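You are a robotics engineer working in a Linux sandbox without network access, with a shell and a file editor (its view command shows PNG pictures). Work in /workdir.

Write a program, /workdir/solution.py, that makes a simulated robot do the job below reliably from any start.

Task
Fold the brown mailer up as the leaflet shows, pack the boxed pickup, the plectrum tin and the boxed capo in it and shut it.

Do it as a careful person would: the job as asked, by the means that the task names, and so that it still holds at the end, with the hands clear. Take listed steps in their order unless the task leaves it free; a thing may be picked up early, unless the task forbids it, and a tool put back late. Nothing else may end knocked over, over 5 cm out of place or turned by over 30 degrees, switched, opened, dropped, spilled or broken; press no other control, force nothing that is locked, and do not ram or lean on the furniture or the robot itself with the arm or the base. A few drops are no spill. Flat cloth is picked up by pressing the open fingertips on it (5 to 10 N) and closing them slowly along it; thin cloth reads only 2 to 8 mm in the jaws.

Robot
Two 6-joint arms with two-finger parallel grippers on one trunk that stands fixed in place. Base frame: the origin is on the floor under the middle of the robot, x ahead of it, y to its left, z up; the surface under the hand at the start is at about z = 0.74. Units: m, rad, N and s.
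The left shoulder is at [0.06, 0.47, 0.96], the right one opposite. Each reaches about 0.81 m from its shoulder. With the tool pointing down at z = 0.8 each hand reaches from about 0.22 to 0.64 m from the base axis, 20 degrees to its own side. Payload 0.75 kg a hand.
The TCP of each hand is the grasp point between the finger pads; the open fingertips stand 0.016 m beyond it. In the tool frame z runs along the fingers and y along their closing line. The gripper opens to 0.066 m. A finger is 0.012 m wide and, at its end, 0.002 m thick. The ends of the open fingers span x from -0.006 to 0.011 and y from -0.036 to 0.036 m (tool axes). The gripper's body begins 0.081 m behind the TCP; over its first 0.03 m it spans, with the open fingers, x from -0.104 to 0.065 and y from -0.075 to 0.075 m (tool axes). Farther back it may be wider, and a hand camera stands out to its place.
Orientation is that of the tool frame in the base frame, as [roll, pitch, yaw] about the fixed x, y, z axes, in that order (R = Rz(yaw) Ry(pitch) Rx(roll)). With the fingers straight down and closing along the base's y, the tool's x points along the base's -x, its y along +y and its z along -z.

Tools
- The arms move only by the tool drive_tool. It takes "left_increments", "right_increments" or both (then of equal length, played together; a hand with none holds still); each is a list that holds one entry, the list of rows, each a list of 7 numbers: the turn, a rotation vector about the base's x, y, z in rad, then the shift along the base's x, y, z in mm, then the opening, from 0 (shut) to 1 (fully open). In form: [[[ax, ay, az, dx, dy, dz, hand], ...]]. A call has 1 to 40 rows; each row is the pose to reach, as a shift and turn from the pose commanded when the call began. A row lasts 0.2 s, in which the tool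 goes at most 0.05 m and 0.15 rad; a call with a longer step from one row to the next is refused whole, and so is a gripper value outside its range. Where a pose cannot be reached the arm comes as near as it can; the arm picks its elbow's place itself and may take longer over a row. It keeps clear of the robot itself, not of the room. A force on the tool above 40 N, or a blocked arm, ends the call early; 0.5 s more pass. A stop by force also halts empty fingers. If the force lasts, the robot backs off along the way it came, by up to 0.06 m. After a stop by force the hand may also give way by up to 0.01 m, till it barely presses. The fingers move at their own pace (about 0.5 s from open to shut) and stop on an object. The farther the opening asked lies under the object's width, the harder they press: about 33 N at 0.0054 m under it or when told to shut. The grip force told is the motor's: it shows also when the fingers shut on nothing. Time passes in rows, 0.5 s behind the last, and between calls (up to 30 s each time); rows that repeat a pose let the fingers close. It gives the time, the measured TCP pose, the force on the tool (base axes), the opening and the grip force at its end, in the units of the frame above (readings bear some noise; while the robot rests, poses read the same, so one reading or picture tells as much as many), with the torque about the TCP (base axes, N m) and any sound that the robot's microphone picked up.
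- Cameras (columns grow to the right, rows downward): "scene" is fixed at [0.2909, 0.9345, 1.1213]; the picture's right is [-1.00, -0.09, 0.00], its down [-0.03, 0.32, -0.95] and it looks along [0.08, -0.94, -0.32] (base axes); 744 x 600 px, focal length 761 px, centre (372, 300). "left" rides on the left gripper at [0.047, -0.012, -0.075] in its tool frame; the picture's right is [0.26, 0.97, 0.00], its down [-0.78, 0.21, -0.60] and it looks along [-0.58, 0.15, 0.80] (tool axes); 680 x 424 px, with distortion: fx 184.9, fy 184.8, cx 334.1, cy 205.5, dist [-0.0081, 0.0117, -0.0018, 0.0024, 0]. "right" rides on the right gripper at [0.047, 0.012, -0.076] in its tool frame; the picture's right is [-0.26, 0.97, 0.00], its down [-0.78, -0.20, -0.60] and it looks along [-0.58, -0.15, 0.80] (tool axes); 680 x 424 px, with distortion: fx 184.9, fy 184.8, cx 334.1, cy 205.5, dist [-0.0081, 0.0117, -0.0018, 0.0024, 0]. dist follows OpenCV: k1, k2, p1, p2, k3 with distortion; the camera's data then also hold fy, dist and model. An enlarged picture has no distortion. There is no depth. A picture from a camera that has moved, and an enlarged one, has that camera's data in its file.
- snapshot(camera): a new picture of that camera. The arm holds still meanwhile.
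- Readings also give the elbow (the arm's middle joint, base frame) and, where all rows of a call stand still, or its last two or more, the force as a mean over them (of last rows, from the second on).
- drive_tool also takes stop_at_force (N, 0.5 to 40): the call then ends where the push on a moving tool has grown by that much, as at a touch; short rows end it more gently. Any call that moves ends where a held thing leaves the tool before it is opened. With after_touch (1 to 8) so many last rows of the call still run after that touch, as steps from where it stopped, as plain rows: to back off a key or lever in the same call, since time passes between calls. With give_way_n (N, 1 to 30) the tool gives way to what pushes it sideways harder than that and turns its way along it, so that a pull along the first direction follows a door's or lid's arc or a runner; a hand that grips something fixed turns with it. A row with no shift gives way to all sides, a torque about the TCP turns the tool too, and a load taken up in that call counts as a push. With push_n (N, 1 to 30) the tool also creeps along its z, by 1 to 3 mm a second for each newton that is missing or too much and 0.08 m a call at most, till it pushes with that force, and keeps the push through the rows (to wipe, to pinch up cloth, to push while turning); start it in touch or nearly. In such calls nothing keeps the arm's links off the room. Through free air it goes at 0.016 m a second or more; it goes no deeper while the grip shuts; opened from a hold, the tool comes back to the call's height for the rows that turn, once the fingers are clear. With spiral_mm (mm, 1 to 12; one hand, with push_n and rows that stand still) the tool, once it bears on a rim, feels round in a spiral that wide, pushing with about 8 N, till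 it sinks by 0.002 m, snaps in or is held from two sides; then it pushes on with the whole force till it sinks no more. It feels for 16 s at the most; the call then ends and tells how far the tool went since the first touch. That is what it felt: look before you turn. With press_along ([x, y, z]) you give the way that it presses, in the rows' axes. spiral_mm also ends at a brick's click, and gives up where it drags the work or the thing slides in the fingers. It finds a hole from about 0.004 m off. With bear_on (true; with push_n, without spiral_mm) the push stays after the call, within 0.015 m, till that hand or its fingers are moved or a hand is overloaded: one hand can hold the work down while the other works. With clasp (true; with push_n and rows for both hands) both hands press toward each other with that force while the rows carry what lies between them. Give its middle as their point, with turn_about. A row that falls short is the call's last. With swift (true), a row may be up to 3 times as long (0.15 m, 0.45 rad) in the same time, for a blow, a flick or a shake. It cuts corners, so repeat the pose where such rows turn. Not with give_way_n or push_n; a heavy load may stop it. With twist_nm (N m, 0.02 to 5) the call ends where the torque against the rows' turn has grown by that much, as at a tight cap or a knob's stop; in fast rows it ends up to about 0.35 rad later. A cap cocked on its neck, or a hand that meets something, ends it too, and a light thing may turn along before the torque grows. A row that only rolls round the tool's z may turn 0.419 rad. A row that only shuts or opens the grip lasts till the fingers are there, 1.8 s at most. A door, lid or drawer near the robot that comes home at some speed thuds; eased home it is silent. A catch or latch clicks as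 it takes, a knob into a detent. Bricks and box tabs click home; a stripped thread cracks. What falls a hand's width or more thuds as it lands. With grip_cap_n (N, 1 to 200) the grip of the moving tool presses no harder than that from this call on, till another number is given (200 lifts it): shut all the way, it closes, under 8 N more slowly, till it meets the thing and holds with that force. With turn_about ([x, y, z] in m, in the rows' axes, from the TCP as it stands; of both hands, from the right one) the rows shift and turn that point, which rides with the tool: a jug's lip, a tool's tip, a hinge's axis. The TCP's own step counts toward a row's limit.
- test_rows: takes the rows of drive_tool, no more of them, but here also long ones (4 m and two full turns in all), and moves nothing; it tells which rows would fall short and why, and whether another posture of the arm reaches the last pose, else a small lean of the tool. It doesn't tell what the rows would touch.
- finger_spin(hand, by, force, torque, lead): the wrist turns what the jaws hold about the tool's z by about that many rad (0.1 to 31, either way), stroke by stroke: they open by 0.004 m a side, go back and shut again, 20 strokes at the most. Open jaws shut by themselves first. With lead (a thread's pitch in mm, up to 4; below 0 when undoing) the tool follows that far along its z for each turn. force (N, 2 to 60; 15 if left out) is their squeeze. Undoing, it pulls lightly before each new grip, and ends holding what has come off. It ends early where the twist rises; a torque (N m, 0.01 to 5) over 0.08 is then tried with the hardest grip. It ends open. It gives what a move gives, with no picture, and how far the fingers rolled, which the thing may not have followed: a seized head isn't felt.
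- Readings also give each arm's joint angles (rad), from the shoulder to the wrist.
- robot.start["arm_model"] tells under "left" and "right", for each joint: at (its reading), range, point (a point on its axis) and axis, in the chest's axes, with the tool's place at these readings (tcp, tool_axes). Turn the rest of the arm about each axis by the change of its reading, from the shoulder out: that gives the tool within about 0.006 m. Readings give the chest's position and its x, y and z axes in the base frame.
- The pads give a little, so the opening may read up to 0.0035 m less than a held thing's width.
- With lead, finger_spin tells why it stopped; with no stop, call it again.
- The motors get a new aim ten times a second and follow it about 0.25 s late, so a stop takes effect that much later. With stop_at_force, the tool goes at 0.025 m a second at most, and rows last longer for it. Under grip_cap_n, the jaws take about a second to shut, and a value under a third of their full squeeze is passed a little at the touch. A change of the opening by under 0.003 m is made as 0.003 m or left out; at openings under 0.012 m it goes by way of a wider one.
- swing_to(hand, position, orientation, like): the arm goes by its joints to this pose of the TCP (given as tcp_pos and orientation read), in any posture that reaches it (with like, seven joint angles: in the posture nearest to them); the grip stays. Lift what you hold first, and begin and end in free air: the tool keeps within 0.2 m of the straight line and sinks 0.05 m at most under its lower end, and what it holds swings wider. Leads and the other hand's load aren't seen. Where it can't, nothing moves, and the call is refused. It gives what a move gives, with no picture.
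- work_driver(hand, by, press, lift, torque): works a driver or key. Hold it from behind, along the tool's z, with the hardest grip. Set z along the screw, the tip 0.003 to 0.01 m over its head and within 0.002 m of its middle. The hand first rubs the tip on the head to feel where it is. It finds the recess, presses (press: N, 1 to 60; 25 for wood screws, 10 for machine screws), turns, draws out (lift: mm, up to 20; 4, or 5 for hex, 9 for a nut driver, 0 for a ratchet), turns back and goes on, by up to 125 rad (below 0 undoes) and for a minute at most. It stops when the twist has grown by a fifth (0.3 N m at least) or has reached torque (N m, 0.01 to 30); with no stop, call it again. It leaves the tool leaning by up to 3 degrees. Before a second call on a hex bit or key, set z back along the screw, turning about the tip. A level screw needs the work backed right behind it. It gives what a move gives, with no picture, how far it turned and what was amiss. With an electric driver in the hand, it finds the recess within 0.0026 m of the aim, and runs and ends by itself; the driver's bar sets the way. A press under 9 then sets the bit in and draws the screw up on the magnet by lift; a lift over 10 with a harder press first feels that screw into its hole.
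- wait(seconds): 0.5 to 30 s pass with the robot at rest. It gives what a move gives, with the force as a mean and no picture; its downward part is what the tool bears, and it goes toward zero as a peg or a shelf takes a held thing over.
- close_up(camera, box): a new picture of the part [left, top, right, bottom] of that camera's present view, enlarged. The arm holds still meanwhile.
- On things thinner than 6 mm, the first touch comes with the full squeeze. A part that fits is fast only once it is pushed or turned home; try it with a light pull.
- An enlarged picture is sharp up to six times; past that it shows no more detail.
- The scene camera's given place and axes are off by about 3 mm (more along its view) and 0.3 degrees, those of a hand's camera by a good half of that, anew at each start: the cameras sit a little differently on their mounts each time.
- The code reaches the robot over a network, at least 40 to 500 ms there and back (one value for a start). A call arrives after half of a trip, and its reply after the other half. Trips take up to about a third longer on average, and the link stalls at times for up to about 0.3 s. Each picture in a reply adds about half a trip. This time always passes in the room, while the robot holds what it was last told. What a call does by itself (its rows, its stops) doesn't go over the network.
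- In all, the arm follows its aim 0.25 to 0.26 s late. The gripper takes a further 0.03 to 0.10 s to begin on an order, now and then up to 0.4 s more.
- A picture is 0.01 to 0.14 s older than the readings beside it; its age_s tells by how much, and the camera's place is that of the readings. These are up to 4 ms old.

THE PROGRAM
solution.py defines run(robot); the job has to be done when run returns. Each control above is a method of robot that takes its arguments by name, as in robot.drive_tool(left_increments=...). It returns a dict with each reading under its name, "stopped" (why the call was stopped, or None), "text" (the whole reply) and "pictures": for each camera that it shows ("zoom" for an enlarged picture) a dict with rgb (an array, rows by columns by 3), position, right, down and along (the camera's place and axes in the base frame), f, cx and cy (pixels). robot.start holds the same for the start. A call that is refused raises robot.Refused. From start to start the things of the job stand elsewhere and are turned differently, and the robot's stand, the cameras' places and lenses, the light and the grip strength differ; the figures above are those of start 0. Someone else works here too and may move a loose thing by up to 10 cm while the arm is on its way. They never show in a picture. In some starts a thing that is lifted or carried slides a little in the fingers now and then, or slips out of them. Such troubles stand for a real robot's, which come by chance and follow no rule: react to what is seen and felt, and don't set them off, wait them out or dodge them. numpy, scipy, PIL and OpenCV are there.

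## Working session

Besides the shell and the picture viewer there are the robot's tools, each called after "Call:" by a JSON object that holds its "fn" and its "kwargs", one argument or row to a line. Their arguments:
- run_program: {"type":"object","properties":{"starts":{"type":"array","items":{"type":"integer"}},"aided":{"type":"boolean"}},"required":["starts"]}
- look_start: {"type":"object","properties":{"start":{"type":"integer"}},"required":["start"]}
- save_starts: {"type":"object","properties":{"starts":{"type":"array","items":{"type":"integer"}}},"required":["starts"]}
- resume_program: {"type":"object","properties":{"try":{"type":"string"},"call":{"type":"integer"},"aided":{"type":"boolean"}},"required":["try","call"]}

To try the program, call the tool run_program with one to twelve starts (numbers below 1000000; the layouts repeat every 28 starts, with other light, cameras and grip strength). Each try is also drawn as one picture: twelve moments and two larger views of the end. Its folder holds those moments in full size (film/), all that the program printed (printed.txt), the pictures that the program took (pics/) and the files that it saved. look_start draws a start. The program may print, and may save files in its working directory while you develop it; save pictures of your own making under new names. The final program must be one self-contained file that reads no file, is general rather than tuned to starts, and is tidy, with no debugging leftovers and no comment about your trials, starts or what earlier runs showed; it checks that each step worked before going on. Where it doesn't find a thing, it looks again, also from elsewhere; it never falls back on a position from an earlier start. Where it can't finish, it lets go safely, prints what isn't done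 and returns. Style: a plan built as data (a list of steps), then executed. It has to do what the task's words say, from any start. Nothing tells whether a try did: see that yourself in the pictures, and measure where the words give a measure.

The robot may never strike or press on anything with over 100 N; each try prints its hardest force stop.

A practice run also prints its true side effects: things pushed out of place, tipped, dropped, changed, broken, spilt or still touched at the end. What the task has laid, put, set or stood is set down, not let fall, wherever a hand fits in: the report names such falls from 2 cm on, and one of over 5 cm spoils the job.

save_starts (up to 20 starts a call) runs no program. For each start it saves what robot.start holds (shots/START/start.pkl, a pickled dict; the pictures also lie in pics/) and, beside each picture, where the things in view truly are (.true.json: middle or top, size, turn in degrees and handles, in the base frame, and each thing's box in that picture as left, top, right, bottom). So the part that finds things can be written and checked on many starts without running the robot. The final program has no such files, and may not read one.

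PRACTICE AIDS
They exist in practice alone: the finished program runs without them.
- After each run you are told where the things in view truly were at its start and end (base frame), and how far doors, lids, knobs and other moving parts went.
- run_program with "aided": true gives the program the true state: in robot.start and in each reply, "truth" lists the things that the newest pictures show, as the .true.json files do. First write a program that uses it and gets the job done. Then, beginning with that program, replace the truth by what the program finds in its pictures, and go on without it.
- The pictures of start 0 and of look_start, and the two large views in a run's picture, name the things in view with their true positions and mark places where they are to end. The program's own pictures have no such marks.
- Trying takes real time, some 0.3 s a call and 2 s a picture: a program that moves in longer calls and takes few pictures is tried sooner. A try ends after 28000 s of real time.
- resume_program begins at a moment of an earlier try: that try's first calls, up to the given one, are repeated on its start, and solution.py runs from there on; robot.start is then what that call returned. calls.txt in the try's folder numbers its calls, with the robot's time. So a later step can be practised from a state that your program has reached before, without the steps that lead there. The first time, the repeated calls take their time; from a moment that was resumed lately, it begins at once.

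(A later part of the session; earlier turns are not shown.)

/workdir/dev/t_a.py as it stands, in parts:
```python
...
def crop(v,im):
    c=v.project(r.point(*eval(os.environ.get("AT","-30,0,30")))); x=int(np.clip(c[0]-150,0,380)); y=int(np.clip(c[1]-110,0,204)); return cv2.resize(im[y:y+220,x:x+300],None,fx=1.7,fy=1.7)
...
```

```bash
cd /workdir; ls runs | tail -12; ls runs/089_start101 | head -30; cat runs/089_start101/printed.txt; cat dev/hook.py; cat dev/dry.sh dev/all.sh dev/build.sh
```

```text
087_start97
087_start99
088_start94
088_start95
088_start97
088_start99
089_start100
089_start101
089_start102
089_start103
089_start104
089_start105
calls.txt
film
film.png
pics
printed.txt
solution.py
fold the front wall up and its left ear in: stopped in row 11 (left hand): the force on the tool passed its limit at 40 N (the readings are from after the stop); the commanded pose is now the measured one
Not done: lift the left side flap; roll the left side wall over; pack the pickup; pack the tin; pack the capo; bend the tuck flap; bend the wings; turn the wings in; shut the lid
import pickle, os, time, traceback
np.set_printoptions(precision=1, suppress=True, linewidth=200)
SHORT = {"front wall": "front", "back wall": "back", "lid": "lid", "tuck flap": "tuck"}
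for _s in SIDES:
    SHORT.update({_s + " inner wall": _s + " inner", _s + " wall top": _s + " top", _s + " outer wall": _s + " outer",
                  _s + " front ear": _s + " front ear", _s + " back ear": _s + " back ear", _s + " lid wing": _s + " wing"})
GOODS_T = {'order board': 'board', 'boxed pickup': 'pickup', 'plectrum tin': 'tin', 'boxed capo': 'capo'}
def abbr(k): return ''.join(w[0] for w in k.split()).upper() if ' ' in k else k
def mstr(m, keys=None): return ' '.join('%s=%.0f' % (abbr(k), v) for k, v in m.items() if (k in keys if keys else abs(v) >= 1.5))
LOGF = None
def log(*a):
    global LOGF
    if DRY: return print(*a)
    LOGF = LOGF or open('log.txt', 'w'); print(*a, file=LOGF, flush=True)
class Proxy:
    def __init__(s, robot, n=0):
        s.r = robot; s.n = n; s.start = robot.start; s.Refused = robot.Refused; s.true = {}; s.items = {}; s.fresh = set(); s.t = 0; s.last = None; s.views = []; s.note(robot.start)
    def note(s, r):
        s.t = r.get('time_s', s.t)
        for t in r.get('truth') or []:
            n = t['name']
            if n == 'brown mailer':
                s.true.update(x=t['centre'][0] * 1000, y=t['centre'][1] * 1000, yaw=(t['yaw'] + 270) % 360 - 180, z=t['centre'][2] * 1000 - 741, tilt=t['tilt']); s.fresh |= {'x', 'y', 'yaw', 'z', 'tilt'}
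            elif 'now' in t:
                k = SHORT.get(n[13:], n); s.true[k] = t['now']; s.fresh.add(k)
            elif n in GOODS_T: s.items[GOODS_T[n]] = t; s.fresh.add(GOODS_T[n])
    def __getattr__(s, k):
        f = getattr(s.r, k)
        def g(**kw):
            s.n += 1; r = f(**kw)
            if r.get('pictures'): s.note(r); s.last = r['pictures']
            s.t = r.get('time_s', s.t)
            if r.get('stopped'): log('  STOP', s.n, r['stopped'])
            if r.get('heard'): log('  HEARD', s.n, r['heard'])
            return r
        return g
def arms_state(job): return {n: {k: (tuple(v) if k == 'way' else v) for k, v in a.__dict__.items()} for n, a in job.arms.items()}
def cp(job, label):
    if DRY: return print('== %s t=%.0f' % (label, job.robot.t))
    d = dict(arms=arms_state(job), mailer=job.mailer and dict(job.mailer), things={k: tuple(v) for k, v in job.things.items()}, true=job.robot.true, items=job.robot.items, pics=job.pics0,
             rig={k: getattr(job.rig, k) for k in ('clicks', 'cap', 'caps')}, label=label,
             extra={k: (dict(v) if k == 'last_seen' and v else v) for k, v in job.__dict__.items() if k not in ('robot', 'rig', 'arms', 'cameras', 'mailer', 'things', 'pics0', 'way_back')})
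    pickle.dump(d, open('cp_%d.pkl' % job.robot.n, 'wb')); log('== CP', job.robot.n, label, 't=%.0f' % job.robot.t)
def begin(robot):
    if not RESUME:
        job = Job(Proxy(robot)); job.label = None; job.pics0 = {k: v for k, v in robot.start.items() if k != 'truth'}
        for p in job.pics0['pictures'].values(): p.pop('truth', None)
        return job
    d = pickle.load(open('/workdir/runs/%s/cp_%d.pkl' % RESUME, 'rb'))
    p = Proxy(robot, RESUME[1]); p.start = d['pics']; p.true = d['true']; p.items = d['items']; job = Job(p); job.pics0 = d['pics']
    for n, a in job.arms.items(): a.__dict__.update({k: v for k, v in d['arms'][n].items() if k != 'limits'}); a.way = Way(*a.way)
    job.mailer = d['mailer'] and Mailer(d['mailer']); job.things = {k: Block(*v) for k, v in d['things'].items()}; job.__dict__.update(d['extra']); job.rig.__dict__.update(d.get('rig', {})); job.label = d.get('label'); job.calibrated = True; job.last_seen = Mailer(job.last_seen or job.mailer)
    return job
def zoom(job, tag='', uvw=(0, 0, 60), size=460):
    if DRY: return
    p = job.pics0['pictures']['scene']; d = job.mailer.point(*uvw) / 1000 - p['position']; z = d @ p['along']
    x = p['f'] * (d @ p['right']) / z + p['cx']; y = p['f'] * (d @ p['down']) / z + p['cy']; h = min(size / 2000 * p['f'] / z, 299)
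    x = np.clip(x, h * 1.24, 744 - h * 1.24); y = np.clip(y, h, 600 - h); job.robot.fresh = set()
    job.robot.close_up(camera='scene', box=[int(x - h * 1.24), int(y - h), int(x + h * 1.24), int(y + h)])
    log(' ', job.robot.n, tag, 'T:', mstr({k: v for k, v in job.robot.true.items() if k in job.robot.fresh}))
def explain(job, name, stroke, bent=1, rolls=(0, 1)):
    arm = job.arms[name]
    for roll in [(np.eye(3), HALF_ROLL)[i] for i in rolls]:
        print(' roll')
        for way, mailer, _ in stroke:
            q = arm.solve(way._replace(rot=way.rot @ roll), bent)
            if q is None: print('   unreach', mailer.local(way.pos)); continue
            sp = balls(arm, q, way.gap); a = from_blocks(sp, stack(FURNITURE[1:] + list(job.things.values()))); b = from_blocks(sp, stack(FURNITURE[:1] + panel_blocks(mailer)))
            print('  ', mailer.local(way.pos).round(), np.round(q, 2).tolist(), 'around %.0f #%d card %.0f #%d' % (a.min(), a.argmin(), b[18:].min(), b[18:].argmin() + 18), 'other %.0f' % from_balls(sp, job.standing(OTHER[name])).min())
def offline(run, call):
    global RESUME
    RESUME = (run, call)
    class R: start = {}; Refused = ZeroDivisionError
    return begin(R)
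def desc(c):
    w, m, _ = c.stroke[min(2, len(c.stroke) - 1)]; z = -w.rot[:, 2] @ m.rot; y = w.rot[:, 1] @ m.rot
    return '%s %.0f at %s lean %.0f az %.0f close %.0f q345 %s' % (c.name, c.score, m.local(w.pos).round(), np.degrees(np.arccos(np.clip(z[2], -1, 1))), bearing(z), bearing(y), c.start[3:].round(1))
def sc(job, name, st, others=None): return ' '.join('%.0f%s' % (x.score, '+-'[int(x.start[4] < 0)]) for x in choices(job, name, [st], others, enough=99)) or '.'
_si = Stroke.__init__
def _sinit(self, job, c): log('   ', job.robot.n, desc(c)); _si(self, job, c)
Stroke.__init__ = _sinit
_snap = Job.snap
def _s(self, name):
    v = _snap(self, name); o = self.arms[OTHER[name]]; p = self.robot.last[name]
    v.raw = dict(name=name, joints=v.joints, hidden=balls(o, o.joints, o.gap), gap=self.arms[name].gap, n=self.robot.n,
                 picture={k: (cv2.imencode('.png', x)[1] if k == 'rgb' else x) for k, x in p.items() if k != 'truth'})
    self.robot.views.append(v); del self.robot.views[:-20]
    return v
Job.snap = _s
def record(job, kind, views, focus, **more):
    d = dict(kind=kind, views=[v.raw for v in views], focus=focus, prior=dict(job.mailer or {}), true=dict(job.robot.true), fresh=set(job.robot.fresh), items=dict(job.robot.items),
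             things={k: tuple(v) for k, v in job.things.items()}, holding=dict(job.holding), calib={n: (a.offset, a.camera_shift) for n, a in job.arms.items()}, gauge=getattr(job, 'gauge', None)); d.update(more)
    pickle.dump(d, open('obs_%04d.pkl' % job.robot.n, 'wb'))
def gauge(job):
    if not hasattr(job, 'gauge') and 'x' in job.robot.true: job.gauge = {k: job.mailer[k] - job.robot.true[k] for k in PLACE}
_insp = Job.inspect
def _inspect(job, *creases):
    if DRY: job.look_round(job.glances([c for c in creases if c in job.loose()], 3)); return
    prior = job.mailer; job.robot.fresh = set(); job.robot.views = []; last = job.last_seen
    try: _insp(job, *creases)
    finally:
        views = job.robot.views; t, fresh, m = job.robot.true, job.robot.fresh, job.mailer; gauge(job); g = getattr(job, 'gauge', {})
        if RECORD: record(job, 'inspect', views, creases, prior=dict(prior), result=dict(m), last=dict(last), locked=set(job.locked))
        off = ['%s %.0f/%.0f' % (abbr(k), m[k], t[k] + g.get(k, 0)) for k in list(PLACE) + job.loose() if k in fresh and 'inner' not in k and abs(m[k] - t[k] - g.get(k, 0)) > {'x': 4, 'y': 4, 'yaw': 2, 'back': 3}.get(k, 7)]
        log('  look', job.robot.n, 'v%d a%.2f' % (len(views), agreement(views, m) if views else 0), mstr(m, list(creases) + list(PLACE)), 'moved', np.subtract(m.place, prior.place).round().astype(int), *(['OFF'] + off if off else []))
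Job.inspect = _inspect
_loc = Job.locate
def _locate(job, names, *expected):
    if DRY:
        for n in names:
            if n not in job.things: job.things[n] = Block(job.mailer.rot, job.mailer.point(0, SLOTS[n], 12), SIZES[n] / 2)
        job.look_at('right', expected[0], (210, 300)); return
    job.robot.fresh = set(); job.robot.views = []; gauge(job)
    try: _loc(job, names, *expected)
    finally:
        if RECORD: record(job, 'goods', job.robot.views, names)
        T = job.robot.items
        log('  goods', job.robot.n, 'v%d' % len(job.robot.views), *('%s %s %.0f%s' % (n, b.centre[:2].round().astype(int), bearing(b.rot[:, 0]), ' e%.0f' % np.linalg.norm(b.centre - np.array(T[n]['centre']) * 1000) if n in T else '') for n, b in job.things.items() if n in names))
Job.locate = _locate
_ret = Job.retrieve
def _retrieve(job, name):
    if DRY: job.things[name] = Block(job.mailer.rot, job.mailer.point(0, SLOTS[name], 12), SIZES[name] / 2); return
    job.robot.views = []; place = job.things[name].centre if name in job.things else job.rig.parted
    try: _ret(job, name)
    finally:
        record(job, 'retrieve', job.robot.views, (name,), place=place); b = job.things.get(name); t = job.robot.items.get(name)
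        log('  retrieve', job.robot.n, name, 'v%d' % len(job.robot.views), b and '%s %.0f w%.0f tilt %.0f' % (job.mailer.local(b.centre).round(), bearing(b.rot[:, 0]), 2 * b.half[1], np.degrees(np.arccos(min(b.rot[2, 2], 1)))), b and t and 'e%s true tilt %d' % ((b.centre - np.array(t['centre']) * 1000).round(), t['tilt']))
Job.retrieve = _retrieve
_conf = Job.confirm
def _confirm(job, view, **k):
    if DRY: return
    if RECORD: record(job, 'confirm', [view], ())
    _conf(job, view, **k)
Job.confirm = _confirm
_settle = settle
def settle(views, name, block, *a):
    if DRY: return block, 1.
    b, s = _settle(views, name, block, *a)
    if len(views) == 1: log('    settle', JOB.robot.n, name, '%.2f' % s, ((b.centre - block.centre) @ block.rot)[:2], '%.1f' % np.degrees(rot_log(block.rot.T @ b.rot))[2])
    return b, s
_recognise = recognise
def recognise(view, block, ev, eb):
    if DRY: return block, 1.
    b, s = _recognise(view, block, ev, eb); name = [k for k in SIZES if SIZES[k][0] == 2 * block.half[0]][0]; t = JOB.robot.items.get(name)
    log('    inhand', JOB.robot.n, name, '%.2f' % s, (b.centre - block.centre) @ block.rot, np.degrees(rot_log(block.rot.T @ b.rot)), 'gap %.1f' % JOB.arms['right'].gap, 'true', t and (np.array(t['centre']) * 1000 - block.centre) @ block.rot)
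    if RECORD: record(JOB, 'inhand', [view, ev], (name,), block=tuple(block), earlier=tuple(eb))
    return b, s
RECORD = True
DRY = False; CONFIRM = False; RESUME = None
class Enough(Exception): pass
def run_plan(job, last=None, limit=3, skip=()):
    plan = make_plan(); titles = [s.title for s in plan]; n = Counter()
    def wrapped(step):
        def action(job):
            n[step.title] += 1
            if n[step.title] > limit: raise Enough('gave up: ' + step.title)
            cp(job, 'before ' + step.title + ' x%d' % n[step.title]); step.action(job)
        return step._replace(action=action)
    plan = [wrapped(s) for s in plan[:titles.index(last) + 1 if last else None] if s.title not in skip]
    try: execute(job, plan); left = next(('gave up: ' + s.title for s in plan if not s.check(job)), None)
    except Enough as e: left = e
    if not DRY: release(job); job.robot.snapshot(camera='scene')
    cp(job, 'end'); print('*', left or 'DONE', {k: v for k, v in n.items() if v > 1}, mstr(job.robot.true))
_play = Rig.play
def _pl(self, stations, rest=1):
    try: _play(self, stations, rest)
    finally:
        if WATCH and not DRY: watch(JOB, list(stations))
Rig.play = _pl
def watch(job, names):
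    r = job.rig.reply; m = job.mailer
    log('     .', job.robot.n, *('%s tip %s want %s gap %.1f/%.0f F %s' % (n[0], m.local(job.arms[n].tip()[0]).round().astype(int), m.local(job.arms[n].way.pos).round().astype(int), job.arms[n].gap, job.arms[n].way.gap, np.round(r[n + '_contact_force']).astype(int)) for n in names))
    if WATCH is not True:
        job.robot.fresh = set(); job.robot.snapshot(camera='scene'); log('        T', mstr({k: v for k, v in job.robot.true.items() if k in job.robot.fresh}, WATCH + ['x', 'y', 'yaw']))
def watched(name, keys=True):
    f = globals()[name]
    def g(job, *a):
        global WATCH
        old = WATCH; WATCH = keys(*a) if callable(keys) else keys
        try:
            if WATCH and not DRY: watch(job, [n for n in SIDES if np.abs(job.arms[n].goal - PARKED).max() > .01])
            return f(job, *a)
        finally: WATCH = old
    globals()[name] = g
WATCH = None
def scene_raw(job):
    p = job.robot.snapshot(camera='scene')['pictures']['scene']
    return dict(hidden=np.concatenate([balls(a, a.joints, a.gap) for a in job.arms.values()]), picture={k: (cv2.imencode('.png', x)[1] if k == 'rgb' else x) for k, x in p.items() if k != 'truth'})
def run(robot):
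    global JOB
    job = JOB = begin(robot)
    try: experiment(job)
    except Exception: print(traceback.format_exc()[-700:])
def dry(job=None):
    "run the experiment without physics"
    global DRY, survey
    DRY = True; job = job or offline(*RESUME)
    def play(stations, rest=1, **o):
        job.robot.t += .2 * (max(len(job.arms[n].commands(p)) for n, p in stations.items()) + rest) + .8
        for n in stations: job.arms[n].joints = job.arms[n].goal
        job.rig.clicks += 2
        if 'right' in stations: job.arms['right'].gap = GAPS.get(job.robot.t * 0, 0)
    def swing(n, q): a = job.arms[n]; a.joints = a.goal = q; a.way = Way(*a.tip(q), a.way.gap); a.sent = a.chain(q)[:2]
    job.rig.play = play; job.rig.swing = swing; job.snap = lambda name: type("V", (), dict(hide=lambda *a: 0))()
    class Any(float):
        def __sub__(s, o): return 0.
    GAPS = {0: Any()}
    c0 = time.time()
    try: experiment(job)
    except Exception: print(traceback.format_exc()[-700:])
    print('cpu %.0f s, robot %.0f s' % (time.time() - c0, job.robot.t)); return job
def fake(start):
    "a job for dry runs, from a saved start and its truth"
    global RESUME
    import json
    RESUME = None; st = pickle.load(open('/workdir/shots/%d/start.pkl' % start, 'rb'))
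    st['truth'] = [t for c in ('scene', 'left', 'right') for t in json.load(open('/workdir/shots/%d/pics/000_%s.true.json' % (start, c)))['things']]
    class R: Refused = ZeroDivisionError
    R.start = st; job = begin(R); t = job.robot.true; job.mailer = flat_mailer(t['x'], t['y'], t['yaw'])
    job.things = {n: Block(rot_z(np.radians(t['yaw'])), np.array(t['centre']) * 1000, np.array(t['size']) * 500) for n, t in job.robot.items.items()}
    if 'board' not in job.things:
        P = np.array([b.centre for b in job.things.values()]); d = np.linalg.svd(P - P.mean(0))[2][0]
        job.things['board'] = Block(about_w(bearing(d) + 90), vec(*P.mean(0)[:2], 744), vec(65, 120, 4))
    for a in job.arms.values(): a.joints = PARKED; a.halt()
    job.calibrated = True; job.last_seen = job.mailer
    return job
def why(job, name, strokes, handled=(), others=None, n=60):
    "for each option the worst moment"
    arm = job.arms[name]; around = FURNITURE[1:] + [b for k, b in job.things.items() if k not in handled]; others = job.standing(OTHER[name]) if others is None else others
    for k, stroke in enumerate(list(strokes)[:n]):
        out = []
        for roll in (np.eye(3), HALF_ROLL):
            worst = (99, ''); last = None
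            for i, (way, mailer, _) in enumerate(stroke):
                q = arm.solve(way._replace(rot=way.rot @ roll), 1)
                if q is None: worst = (-999, 'unreach@%d' % i); break
                if last is not None and np.abs(q - last).max() > 1.3: worst = (-999, 'jump@%d j%d' % (i, np.abs(q - last).argmax())); break
                last = q; sp = balls(arm, q, way.gap); B = FURNITURE[:1] + panel_blocks(mailer)
                a = [(from_blocks(sp, stack([b])).min() + 5, 'around%d#%d@%d' % (j, from_blocks(sp, stack([b])).argmin(), i)) for j, b in enumerate(around)]
                a += [(from_blocks(sp[18:], stack([b])).min() + 5, '%s#%d@%d' % (abbr((['table'] + NAMES)[j]), from_blocks(sp[18:], stack([b])).argmin() + 18, i)) for j, b in enumerate(B)]
                a += [(from_balls(sp, others).min(), 'other@%d' % i), (120 * min((q - arm.limits[0]).min(), (arm.limits[1] - q).min()), 'limit@%d' % i), (72 * (q[2] - arm.crook - .13), 'elbow@%d' % i), (72 * (abs(q[4]) - .2), 'wrist@%d' % i)]
                worst = min(worst, *a)
            out.append('%.0f %s' % worst)
        if DRY or k < 6: log("     opt", k, " | ".join(out))
_bc = best_choice
def best_choice(job, name, strokes, **w):
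    try: return _bc(job, name, strokes, **w)
    except Failed:
        if not getattr(job, 'told', 0): why(job, name, strokes, w.get('handled', ())); job.told = 1
        raise
_co = carry_on
def stepwise(keys, test):
    "play strokes moment by moment, with the truth after each"
    global carry_on
    def carry_on(job, name, moments):
        global WATCH
        if DRY or not test(job, name, moments): return _co(job, name, moments)
        old = WATCH; WATCH = keys
        try:
            for moment in moments: _co(job, name, [moment])
        finally: WATCH = old
_recover = recover
def recover(job):
    import sys
    e = sys.exc_info()[1]
    if isinstance(e, Enough): raise e
    log('  TROUBLE', job.robot.n, repr(e), '' if isinstance(e, Failed) else traceback.format_exc()[-600:])
    return _recover(job)
#!/bin/sh
# dry.sh [start]
cd /workdir; sh dev/build.sh dev/hook.py dev/x.py && cd dev && if [ -n "$1" ]; then python3 -c "import sol; sol.dry(sol.fake($1))"; else python3 -c "import sol; sol.dry()"; fi
#!/bin/sh
cd /workdir; sh dev/build.sh dev/hook.py dev/x.py; cd dev
one() { python3 -c "import sol; sol.dry(sol.fake($1))" > /tmp/dry_$1.txt 2>&1; }
for s in ${@:-$(seq 0 27)}; do echo $s; done | xargs -P 2 -I{} sh -c 'python3 -c "import sol; sol.dry(sol.fake({}))" > /tmp/dry_{}.txt 2>&1'
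for s in ${@:-$(seq 0 27)}; do echo "$s: $(grep -E '^    0 (left|right)' /tmp/dry_$s.txt | awk '{printf "%s ", $3}') $(grep -E '^\*|no room|no free|cannot|Error' /tmp/dry_$s.txt | uniq | head -2 | tr '\n' ' ') $(tail -1 /tmp/dry_$s.txt)"; done
#!/bin/sh
# build.sh [experiment files...] : concatenate src + extras into solution.py
cd /workdir
python3 - "$@" <<'P'
import sys,glob
parts=[open(f).read().rstrip('\n') for f in sorted(glob.glob('src/*.py'))+sys.argv[1:]]
s='\n\n\n'.join(p.lstrip('\n') for p in parts)+'\n'
open('solution.py','w').write(s); open('dev/sol.py','w').write(s)
compile(s,'solution.py','exec')
P
python3 dev/names.py
```

```bash
cd /workdir; cat src/f_job.py
```

```text
# ------------------------------------------------------------------ moving and looking

class Job:
    """The robot, and what it knows of the things on the table."""

    def __init__(self, robot):
        self.robot, self.rig = robot, Rig(robot)
        self.arms = self.rig.arms
        self.cameras = {name: View(robot.start["pictures"][name], arm)
                        for name, arm in self.arms.items()}
        self.random = np.random.default_rng(1)
        self.mailer, self.last_seen, self.doubtful = None, None, ()
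        self.things, self.way_back, self.doubted = {}, [], []
        self.holding = dict.fromkeys(SIDES)
        self.calibrated, self.cramped, self.closed, self.board_home = False, False, False, None
        self.clicks, self.locked, self.packed, self.lifted = Counter(), set(), set(), set()

    def standing(self, name):
        arm = self.arms[name]
        return balls(arm, arm.goal, arm.way.gap)

    def parked(self, name):
        return balls(self.arms[name], PARKED, JAWS)

    def room(self, name):
        blocks = FURNITURE + list(self.things.values())
        for error in (0, -16, 16)[:3 if self.doubtful else 1] if self.mailer else ():
            blocks += panel_blocks(self.mailer.but(
                {crease: self.mailer[crease] + error for crease in self.doubtful}))
        return Room(self.arms[name], self.arms[OTHER[name]], blocks)

    def travel(self, name, q, gap=JAWS, rest=2):
        arm = self.arms[name]
        if arm.goal[4] * q[4] < 0:
            self.travel(name, REARED[np.sign(arm.goal[4])], arm.way.gap, rest=0)
            self.rig.swing(name, REARED[np.sign(q[4])])
        route = self.room(name).route(arm.goal, q, max(gap, arm.way.gap))
        arm.bias = np.zeros(6)
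        self.rig.play({name: arm.jointwise(route, gap)}, rest)
        if np.abs(arm.goal - arm.joints).max() > 0.1:
            self.rig.swing(name, q)

    def park(self, name):
        if np.abs(self.arms[name].goal - PARKED).max() > 0.01:
            self.travel(name, PARKED, rest=0)

    def snap(self, name):
        other = self.arms[OTHER[name]]
        return View(self.robot.snapshot(camera=name)["pictures"][name], self.arms[name],
                    balls(other, other.joints, other.gap))

    def view_from(self, name, q):
        self.travel(name, q, rest=3)
        return self.snap(name)

    def viewpoints(self, name, targets, distances, scatter, count):
        """Free postures in which a hand's camera faces one of some targets."""
        arm, room, found = self.arms[name], self.room(name), []
        for _ in range(count * 25):
            azimuth, closing = self.random.uniform(0, 360, 2)
            rot = attitude(azimuth, self.random.uniform(0, 50), closing)
            eye = (self.random.choice(targets) + self.random.normal(0, scatter, 3) * vec(1, 1, 0)
                   - rot[:, 2] * self.random.uniform(*distances))
            q = arm.solve(Way(eye + rot @ (TIP - self.cameras[name].mount[0]), rot))
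            if (q is not None and q[4] > 0.4 and abs(q[3]) < 1.7 and abs(q[5]) < 2.2
                    and 0.5 < q[2] < 2.45 and room.clearance(q, JAWS) > 40):
                found.append(q)
                if len(found) == count:
                    break
        return found

    def overview(self, name, x, y):
        return name, self.arms[name].solve(Way(vec(x, y, 990), attitude(90 * SIDES[name], 20, 90)))

    def glances(self, creases, count):
        """Postures of the free hands that together tell most about the mailer and some creases.

        A shut lid shows no edge of its own, so they are chosen for one that stands ajar.
        """
        m, options = self.mailer.but({"lid": min(self.mailer["lid"], 80)}), []
        targets = [m.point(0, 0, 30)] + [m.on(name, *PANELS[name].outline.mean(axis=0))
                                         for name in creases]
        wanted = {"x": 1.0, "y": 1.0, "yaw": 0.5, **dict.fromkeys(creases, 1.0)}
        for name in [name for name in SIDES if not self.holding[name]]:
            hidden = self.standing(OTHER[name]) if self.holding[OTHER[name]] else ()
            options += [(name, q, self.cameras[name].imagined(q, hidden).tells(m, wanted))
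                        for q in self.viewpoints(name, targets, (170, 300), 30, 36)]
        chosen, known = [], np.eye(len(wanted)) / 200
        while options and len(chosen) < count:
            name, q, told = options.pop(int(np.argmin(
                [np.trace(np.linalg.inv(known + told)) for _, _, told in options])))
            options = [option for option in options
                       if option[0] != name or np.abs(option[1] - q).max() > 0.5]
            chosen.append((name, q))
            known = known + told
        return chosen

    def look_round(self, glances):
        """Views from some postures, by one hand after the other; both end parked."""
        views = []
        for name in sorted(SIDES, key=lambda name: -np.abs(self.arms[name].goal - PARKED).max()):
            if not self.holding[name]:
                views += [self.view_from(name, q) for hand, q in glances if hand == name]
                self.park(name)
        return views

    def loose(self):
        """The creases whose angles can change and be seen."""
        if self.closed:
            return []
        held = ["front", "back"] if self.locked else []
        held += [f"{side} {part}" for side in self.locked
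                 for part in ("front ear", "back ear", "outer", "inner")]
        held += [side + " front ear" for side in SIDES if self.holding[side] == "front wall"]
        return [crease for crease in CREASES if crease not in held and "top" not in crease]

    def guesses(self, creases):
        """States to start from: what is expected, what was last seen, and what springs open."""
        m = self.mailer
        guesses = [m, self.last_seen.moved(m.place)]
        for side in SIDES:
            if side + " outer" in creases and m[side + " outer"] > 30:
                guesses += [m.but({side + " outer": outer, side + " top": 0.6 * inner,
                                   side + " inner": inner}) for outer, inner in ((48, 70), (0, 0))]
        return guesses

    def inspect(self, *creases):
        """Look at the mailer, to learn its place and the angles of some creases."""
        views, loose = [], self.loose()
        self.doubtful = wanted = doubts = [crease for crease in creases if crease in loose]
        guesses = self.guesses(wanted)
        for count in (3, 2, 3):
            views += self.look_round(self.glances(doubts, count))
            if not views:
                raise Failed("no hand can look at the mailer")
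            self.mailer, doubts = interpret(views, guesses, wanted, loose)
            if agreement(views, self.mailer) < 0.55:
                self.doubtful = wanted = doubts = loose
            elif not doubts or len(views) > 3:
                break
            guesses = [self.mailer] + guesses
        if agreement(views, self.mailer) < 0.4:
            raise Failed("the mailer does not look as it should")
        self.doubtful, self.last_seen = (), self.mailer

    def confirm(self, view, least=25):
        """Make sure that the mailer has not been moved while a hand was on its way.

        A view needs a least number of edges for that. A place is doubted only once, since the
        thorough look that follows settles it.
        """
        m = self.mailer
        if (any(self.holding.values()) or view.edges(m).worth.sum() < least
                or any(np.abs(np.subtract(m.place, place)).max() < 8 for place in self.doubted)):
            return
        if all(agreement([view], m.moved(m.place + vec(*error, 0))) < 0.22
               for error in itertools.product((0, -3.5, 3.5), repeat=2)):
            self.doubted.append(m.place)
            raise Failed("the mailer is no longer where it was")

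    def look_at(self, name, points, distances):
        """Two views by one hand that show as many as can be of some points, from steeply above."""
        def shown(q):
            view = self.cameras[name].imagined(q)
            sight = points - view.pose()[0]
            open_to_view = cast(self.mailer.frames(), view.pose()[0], sight)[1] > 0.97
            in_picture = view.sample(view.free, view.project(points)[None])[0]
            return in_picture * open_to_view * units(sight)[:, 2] ** 2

        options = [(q, shown(q))
                   for q in self.viewpoints(name, [points.mean(axis=0)], distances, 35, 60)]
        glances, need = [], np.ones(len(points))
        while options and len(glances) < 2:
            q, seen = max(options, key=lambda option: option[1] @ need)
            options = [option for option in options if np.abs(option[0] - q).max() > 0.5]
            glances.append((name, q))
            need = need * (1 - 0.7 * seen)
        return self.look_round(glances)

    def floor(self, place):
        """The height above the table of what a thing at some place would rest on."""
        board = self.things.get("board")
        if board and np.all(np.abs((place - board.centre) @ board.rot)[:2] < board.half[:2]):
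            return 2 * board.half[2]
        return CARD if inside(self.mailer, place) else 0.0

    def locate(self, names, *expected):
        """Find things: among some points, or else all over the table and in the mailer."""
        def area(xs, ys):
            return np.array([(x, y, TABLE)
                             for x in np.linspace(*xs, 6) for y in np.linspace(*ys, 6)])

        searches = [("right", points, (210, 300)) for points in expected] + [
            ("right", area((230, 560), (-400, -60)), (280, 380)),
            ("right", interior(self.mailer), (210, 300)),
            ("right", area((230, 620), (-500, -200)), (240, 340)),
            ("left", area((230, 600), (-50, 350)), (280, 380))]
        for hand, points, distances in searches:
            views = self.look_at(hand, points, distances)
            for name in names if views else ():
                block, score = find_thing(views, name, points,
                                          (lambda _: 0.0) if name == "board" else self.floor)
                if score > CONVINCING[name]:
                    self.things[name] = block
                    names = [other for other in names if other != name]
            if not names:
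                return
        raise Failed(f"the {names[0]} is not in view")

    def retrieve(self, name):
        """Find a thing that has been in the hand, however it has come to lie."""
        place = self.things.pop(name).centre if name in self.things else self.rig.parted
        points = np.array([(place[0] + x, place[1] + y, TABLE + 20)
                           for x in (-30, 0, 30) for y in (-30, 0, 30)])
        best = 0.68
        for _ in range(3):
            views = self.look_at("right", points, (210, 300)) if best < 0.79 else []
            if views:
                block, score = find_fallen(views, name, place, self.floor)
                points = corners(block)
                if score > best:
                    self.things[name], best = block, score
        if name not in self.things:
            self.locate([name])


def inside(mailer, place):
    return np.all(np.abs(mailer.local(place)[:2]) < (55, 85))


def interior(mailer):
    return np.array([mailer.point(u, v, 20) for u in (-48, 0, 48) for v in (-70, -25, 25, 70)])


def survey(job):
    """Find the flat blank, and learn from views of it where both hands truly are."""
    arms, views, score = list(job.arms.values()), [], 0
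    for arm in arms:
        arm.offset = np.zeros(6)
        job.rig.swing(arm.name, PARKED)
    for name, x, y in (("left", 300, 200), ("left", 420, 280), ("right", 330, -60)):
        if score < 0.45:
            views += job.look_round([job.overview(name, x, y)])
            blank, score = find_blank(views)
    if score < 0.45:
        raise Failed("the mailer is not in view")
    job.mailer = blank
    job.mailer = fit(views, job.mailer, PLACE, (24, 18, 14, 10, 7, 5), arms)
    for name, side in SIDES.items():
        options = [q for q in job.viewpoints(name, [job.mailer.point(40, 40 * side - 20, 0)],
                                             (180, 280), 50, 90)
                   if job.cameras[name].imagined(q).edges(job.mailer).outline.sum() > 170]
        if not options:
            raise Failed(f"the {name} hand has no good view of the blank")
        taken = [max(options, key=lambda q: job.arms[name].tip(q)[0][2])]
        while len(taken) < 8:
            taken.append(max(options, key=lambda q: min(
                np.linalg.norm((q - other) * vec(2, 2, 2, 1.3, 1.3, 0.6)) for other in taken)))
        while taken:
            q = taken.pop(0)
            views.append(job.view_from(name, q))
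            job.arms[name].camera_shift = camera_shift([v for v in views if v.arm.name == name])
            job.mailer = fit(views, job.mailer, PLACE, (24, 16, 10, 6, 4, 3), arms)
            taken.sort(key=lambda other: np.abs(other - q).max())
        job.park(name)
    for arm in arms:
        arm.way = Way(*arm.tip(arm.goal), JAWS)
    if np.percentile([agreement([view], job.mailer) for view in views], 15) < 0.5:
        raise Failed("the views of the blank do not agree")
    job.calibrated, job.last_seen = True, job.mailer
```

```bash
cd /workdir; ls runs/089_start100/film; python3 - <<'E'
from PIL import Image
im=Image.open('runs/089_start100/film.png'); print(im.size)
import glob
for f in sorted(glob.glob('runs/089_start100/film/*')): print(f, Image.open(f).size if f.endswith(('png','jpg')) else '')
E
cat dev/mont.py; ls runs/089_start101/pics | wc -l; tail -30 runs/089_start101/calls.txt | cut -c1-160
```

```text
00_0s.png
01_52s.png
02_119s.png
03_199s.png
04_319s.png
05_521s.png
06_813s.png
07_1013s.png
08_1251s.png
09_1549s.png
10_1923s.png
11_2286s.png
(1280, 1000)
runs/089_start100/film/00_0s.png (640, 400)
runs/089_start100/film/01_52s.png (640, 400)
runs/089_start100/film/02_119s.png (640, 400)
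runs/089_start100/film/03_199s.png (640, 400)
runs/089_start100/film/04_319s.png (640, 400)
runs/089_start100/film/05_521s.png (640, 400)
runs/089_start100/film/06_813s.png (640, 400)
runs/089_start100/film/07_1013s.png (640, 400)
runs/089_start100/film/08_1251s.png (640, 400)
runs/089_start100/film/09_1549s.png (640, 400)
runs/089_start100/film/10_1923s.png (640, 400)
runs/089_start100/film/11_2286s.png (640, 400)
import cv2,sys,numpy as np,glob
# mont.py out cols width gain files...
out,cols,w,gain=sys.argv[1],int(sys.argv[2]),int(sys.argv[3]),float(sys.argv[4])
ims=[]
for f in sys.argv[5:]:
    im=cv2.imread(f); im=(255*(im/255.)**(1/gain)).astype(np.uint8)
    im=cv2.resize(im,(w,int(im.shape[0]*w/im.shape[1])),interpolation=cv2.INTER_AREA)
    cv2.putText(im,f.split('/')[-1][:-4],(4,16),0,.55,(0,255,255),2); ims.append(im)
H=max(i.shape[0] for i in ims); ims=[np.pad(i,((0,H-i.shape[0]),(0,0),(0,0))) for i in ims]
while len(ims)%cols: ims.append(ims[0]*0)
cv2.imwrite(out,np.vstack([np.hstack(ims[i:i+cols]) for i in range(0,len(ims),cols)]))
266
452 1465.5 s drive_tool
453 1474.1 s drive_tool
454 1474.9 s drive_tool
455 1481.1 s drive_tool
456 1481.2 s snapshot
457 1486.6 s drive_tool
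458 1486.7 s snapshot
459 1490.9 s drive_tool
460 1491.0 s snapshot
461 1494.9 s drive_tool
462 1500.0 s drive_tool
463 1501.0 s drive_tool
464 1501.0 s snapshot
465 1502.5 s drive_tool
466 1507.3 s drive_tool
467 1509.0 s drive_tool
468 1513.8 s drive_tool
469 1522.4 s drive_tool
470 1523.2 s drive_tool
471 1531.1 s drive_tool
472 1531.2 s snapshot
473 1536.3 s drive_tool
474 1536.4 s snapshot
475 1543.5 s drive_tool
476 1543.6 s snapshot
477 1547.0 s drive_tool
478 1554.8 s swing_to
479 1558.5 s drive_tool
480 1562.8 s drive_tool
481 1563.5 s swing_to
```

View /workdir/runs/089_start101/film.png

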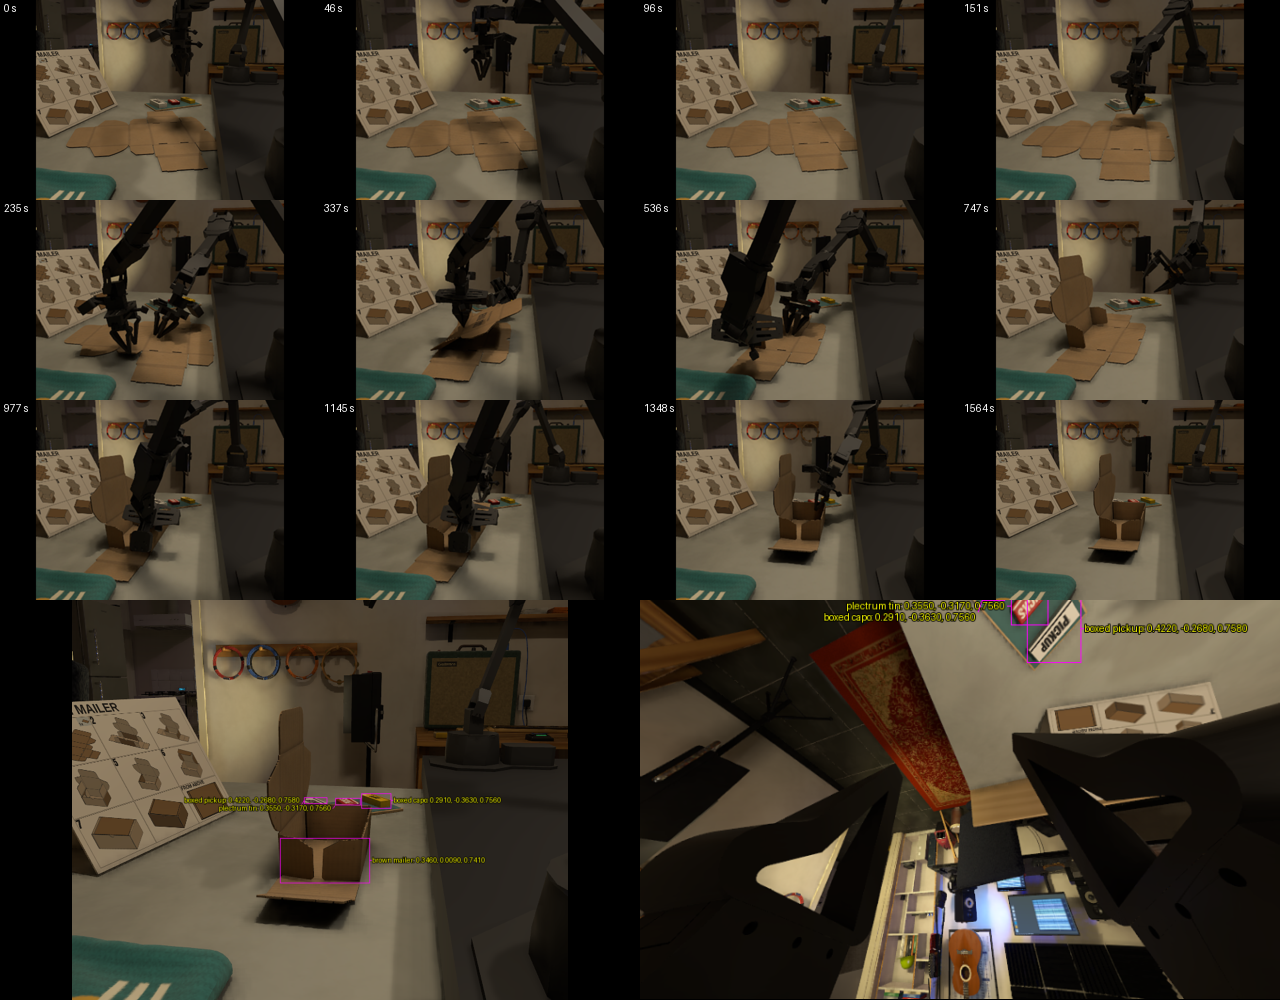

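```bash
cd /workdir; python3 - <<'E'
from PIL import Image
ims=[Image.open('runs/089_start%d/film.png'%s).crop((70,600,570,1000)) for s in (100,102,103,104,105)]
o=Image.new('RGB',(1500,800))
for i,im in enumerate(ims): o.paste(im,(500*(i%3),400*(i//3)))
o.save('pics/end089.png')
E
cat dev/x.py; grep -h -E "look .*(LFE|RFE|LBE|RBE)" runs/08[23]_start*/log.txt | head -60 | cut -c1-170
```

```text
def experiment(job):
    watched('seat_tabs', lambda side, c: [side + ' ' + k for k in ('outer', 'top', 'inner')] + ['front', 'back']); run_plan(job, limit=4)
  look 103 v3 a0.85 LBE=1 x=317 y=95 yaw=4 moved [-2 -4 -2]
  look 115 v3 a0.78 LBE=16 x=317 y=93 yaw=3 moved [ 0 -2 -1]
  look 128 v3 a0.79 back=78 LBE=25 x=314 y=93 yaw=3 moved [-3  0  0]
  look 157 v3 a0.78 back=93 LBE=-35 RBE=-36 x=399 y=97 yaw=-3 moved [-15   4   2]
  look 178 v3 a0.81 back=86 LBE=79 RBE=-36 x=398 y=95 yaw=-3 moved [-1 -2  0]
  look 204 v3 a0.78 back=84 LBE=78 RBE=78 x=399 y=96 yaw=-3 moved [1 1 0]
  look 221 v3 a0.82 LFE=21 x=398 y=95 yaw=-3 moved [ 0 -1  0]
  look 234 v3 a0.85 front=55 LFE=38 x=423 y=104 yaw=3 moved [25  9  6]
  look 248 v3 a0.79 front=89 LFE=25 RFE=-0 x=407 y=97 yaw=-3 moved [ 2 -1  1]
  look 262 v3 a0.80 back=84 LFE=89 x=410 y=94 yaw=-4 moved [ 3 -3 -1]
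  look 276 v3 a0.87 front=90 LFE=89 RFE=0 x=405 y=99 yaw=-4 moved [0 1 0]
  look 291 v3 a0.79 back=85 RFE=92 x=407 y=100 yaw=-4 moved [3 1 0]
  look 344 v3 a0.81 LFE=92 LBE=80 RO=90 RI=90 x=410 y=103 yaw=-3 moved [1 1 0]
  look 398 v3 a0.78 LO=90 LI=90 RFE=90 RBE=90 x=346 y=6 yaw=0 moved [ 1 -1  0]
  look 455 v3 a0.83 front=90 back=90 lid=18 tuck=1 LFE=90 LBE=90 LW=-2 LO=90 LT=90 LI=90 RFE=90 RBE=90 RW=6 RO=90 RT=90 RI=90 x=241 y=188 yaw=-5 moved [0 0 0]
  look 468 v3 a0.73 front=90 back=90 lid=18 tuck=0 LFE=90 LBE=90 LW=-1 LO=90 LT=90 LI=90 RFE=90 RBE=90 RW=5 RO=90 RT=90 RI=90 x=240 y=188 yaw=-5 moved [-1  1  0]
  look 497 v3 a0.69 front=90 back=90 lid=17 tuck=-1 LFE=90 LBE=90 LW=-3 LO=90 LT=90 LI=90 RFE=90 RBE=90 RW=5 RO=90 RT=90 RI=90 x=346 y=9 yaw=0 moved [ 0 -1  0]
  look 512 v3 a0.74 front=90 back=90 lid=17 tuck=-1 LFE=90 LBE=90 LW=-2 LO=90 LT=90 LI=90 RFE=90 RBE=90 RW=6 RO=90 RT=90 RI=90 x=345 y=9 yaw=-0 moved [-1  0  0]
  look 70 v3 a0.82 front=0 back=0 lid=0 tuck=0 LFE=0 LBE=0 LW=-0 LO=0 LT=0 LI=1 RFE=-1 RBE=-1 RW=-1 RO=0 RT=0 RI=-0 x=336 y=290 yaw=5 moved [1 0 0]
  look 140 v3 a0.91 LBE=17 x=314 y=109 yaw=-3 moved [-2 -3 -1]
  look 153 v3 a0.83 back=77 LBE=23 x=313 y=108 yaw=-2 moved [-1 -1  0]
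  look 184 v3 a0.77 back=93 LBE=-35 RBE=-34 x=401 y=98 yaw=-3 moved [-13   5   2]
  look 206 v3 a0.84 back=83 LBE=82 RBE=-34 x=400 y=98 yaw=-3 moved [-1  1  0]
  look 229 v3 a0.78 back=83 LBE=80 RBE=80 x=401 y=97 yaw=-3 moved [ 1 -1  0]
  look 245 v3 a0.82 LFE=33 x=401 y=95 yaw=-2 moved [ 0 -2  0]
  look 257 v3 a0.79 front=63 LFE=34 x=406 y=96 yaw=-4 moved [ 5  1 -2]
  look 271 v3 a0.84 front=88 LFE=32 RFE=-1 x=410 y=94 yaw=-4 moved [ 5 -4  0]
  look 285 v3 a0.86 back=84 LFE=80 x=409 y=94 yaw=-4 moved [-1  0  0]
  look 298 v3 a0.82 front=89 LFE=80 RFE=-0 x=407 y=96 yaw=-5 moved [ 2 -2 -1]
  look 313 v3 a0.80 back=83 RFE=86 x=408 y=100 yaw=-4 moved [1 4 1]
  look 366 v3 a0.77 LFE=79 LBE=82 RO=90 RI=90 x=411 y=101 yaw=-3 moved [-1  0  1]
  look 420 v3 a0.79 LO=90 LI=90 RFE=90 RBE=90 x=346 y=9 yaw=1 moved [2 2 0]
  look 104 v3 a0.87 LBE=17 x=313 y=109 yaw=-5 moved [-1 -1 -2]
  look 117 v3 a0.68 back=78 LBE=25 x=307 y=109 yaw=-5 moved [-6  0  0]
  look 147 v3 a0.56 back=91 LBE=-20 RBE=-24 x=393 y=96 yaw=2 moved [-21   3   2]
  look 190 v3 a0.73 back=82 LBE=79 RBE=-22 x=410 y=90 yaw=-1 moved [-1 -3  1]
  look 211 v3 a0.80 back=79 LBE=81 RBE=80 x=407 y=92 yaw=-2 moved [-3  2 -1]
  look 227 v3 a0.75 LFE=32 x=407 y=89 yaw=-2 moved [-1 -3  0]
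  look 240 v3 a0.78 front=61 LFE=35 x=412 y=91 yaw=-4 moved [ 5  2 -2]
  look 254 v3 a0.81 front=88 LFE=34 RFE=1 x=413 y=94 yaw=-4 moved [ 8 -4  0]
  look 268 v3 a0.75 back=79 LFE=81 x=413 y=93 yaw=-4 moved [ 0 -1  0]
  look 282 v3 a0.81 front=88 LFE=81 RFE=3 x=408 y=98 yaw=-5 moved [ 3  0 -1]
  look 297 v3 a0.75 back=80 RFE=88 x=409 y=104 yaw=-2 moved [1 7 2]
  look 351 v3 a0.76 LFE=81 LBE=82 RO=90 RI=90 x=414 y=102 yaw=-3 moved [ 2 -1  0]
  look 404 v3 a0.68 LO=90 LI=90 RFE=90 RBE=90 x=342 y=7 yaw=-0 moved [-1 -1  0]
  look 507 v5 a0.59 front=90 back=90 lid=0 tuck=5 LFE=90 LBE=90 LW=3 LO=90 LT=90 LI=90 RFE=90 RBE=90 RW=-2 RO=90 RT=90 RI=90 x=341 y=14 yaw=5 moved [5 2 2]
  look 74 v5 a0.57 front=4 back=0 lid=2 tuck=1 LFE=-2 LBE=1 LW=-2 LO=0 LT=0 LI=2 RFE=-1 RBE=1 RW=1 RO=0 RT=2 RI=3 x=325 y=37 yaw=18 moved [0 0 0]
  look 112 v3 a0.82 LBE=-1 x=320 y=84 yaw=4 moved [-3 -4 -1]
  look 124 v3 a0.75 LBE=19 x=320 y=83 yaw=2 moved [ 1 -1 -1]
  look 137 v3 a0.70 back=75 LBE=25 x=316 y=81 yaw=1 moved [-4 -2 -1] OFF back 75/78
  look 168 v3 a0.83 back=97 LBE=-44 RBE=-42 x=410 y=98 yaw=2 moved [-4  5  2]
  look 190 v3 a0.87 back=88 LBE=75 RBE=-43 x=409 y=96 yaw=3 moved [-1 -1  1]
  look 237 v3 a0.81 back=85 LBE=74 RBE=76 x=409 y=95 yaw=-2 moved [ 1 -1  0]
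  look 253 v3 a0.82 LFE=23 x=408 y=93 yaw=-3 moved [-1 -2  0]
  look 266 v3 a0.81 front=62 LFE=33 x=411 y=94 yaw=-4 moved [ 2  1 -2]
  look 280 v3 a0.81 front=89 LFE=25 RFE=-0 x=414 y=95 yaw=-3 moved [ 9 -3  1]
  look 295 v3 a0.79 back=86 LFE=95 x=414 y=94 yaw=-4 moved [ 0  0 -1]
  look 309 v3 a0.79 front=90 LFE=95 RFE=-1 x=403 y=99 yaw=-4 moved [-2  1  0]
  look 324 v3 a0.84 back=88 RFE=84 x=406 y=104 yaw=-4 moved [3 6 1]
  look 376 v3 a0.81 LFE=95 LBE=75 RO=90 RI=90 x=410 y=104 yaw=-3 moved [0 1 0]
```

View /workdir/pics/end089.png

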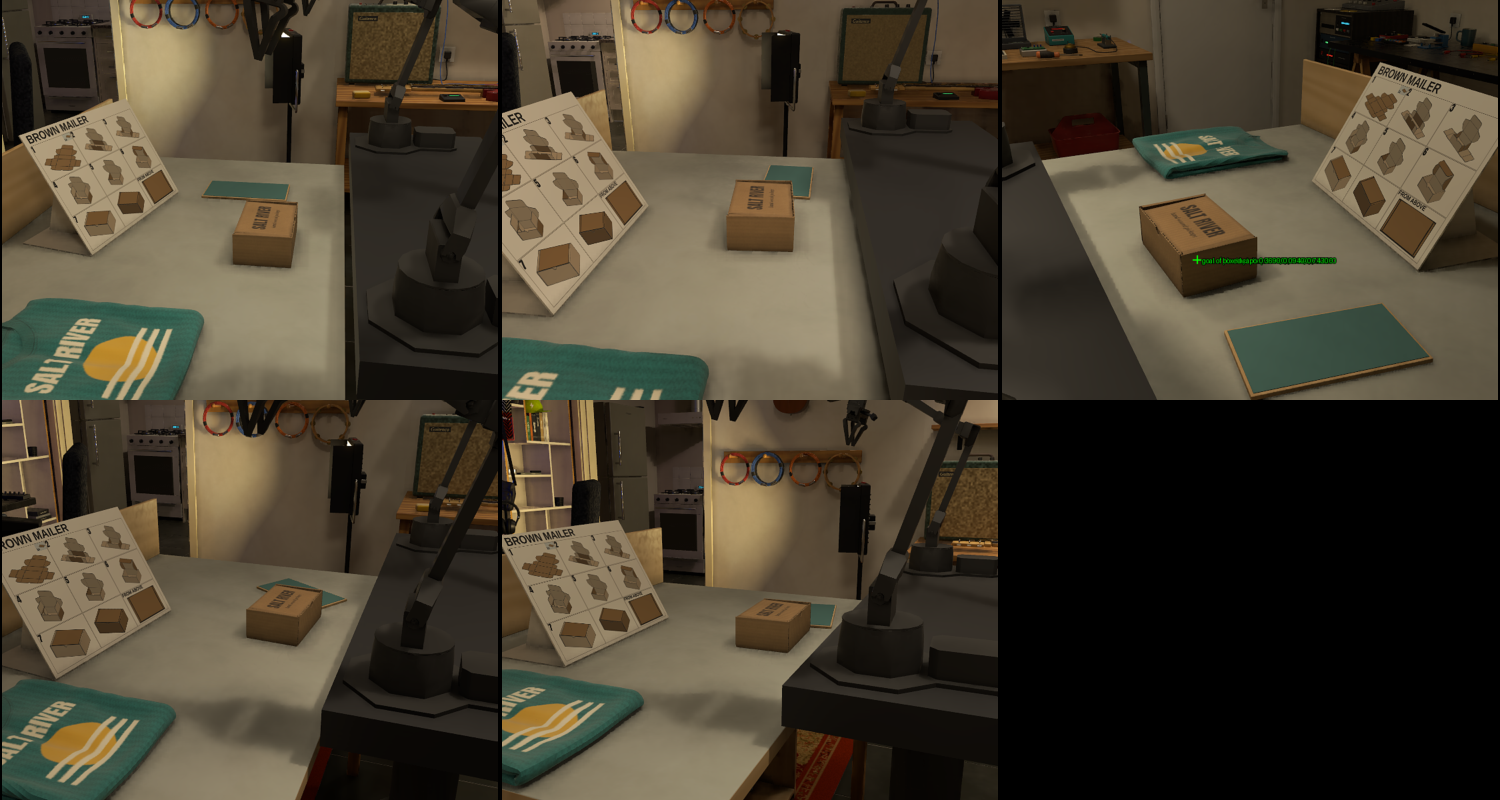

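```bash
cd /workdir; ls runs/089_start101/pics/*.png | tail -14 | tr '\n' ' '; python3 dev/mont.py pics/m101.png 3 520 1.5 $(ls runs/089_start101/pics/*.png | tail -9)
```

```text
runs/089_start101/pics/481_left.png runs/089_start101/pics/483_left.png runs/089_start101/pics/487_left.png runs/089_start101/pics/496_left.png runs/089_start101/pics/498_left.png runs/089_start101/pics/500_left.png runs/089_start101/pics/504_left.png runs/089_start101/pics/512_left.png runs/089_start101/pics/514_left.png runs/089_start101/pics/516_left.png runs/089_start101/pics/521_left.png runs/089_start101/pics/529_left.png runs/089_start101/pics/531_left.png runs/089_start101/pics/533_left.png 
```

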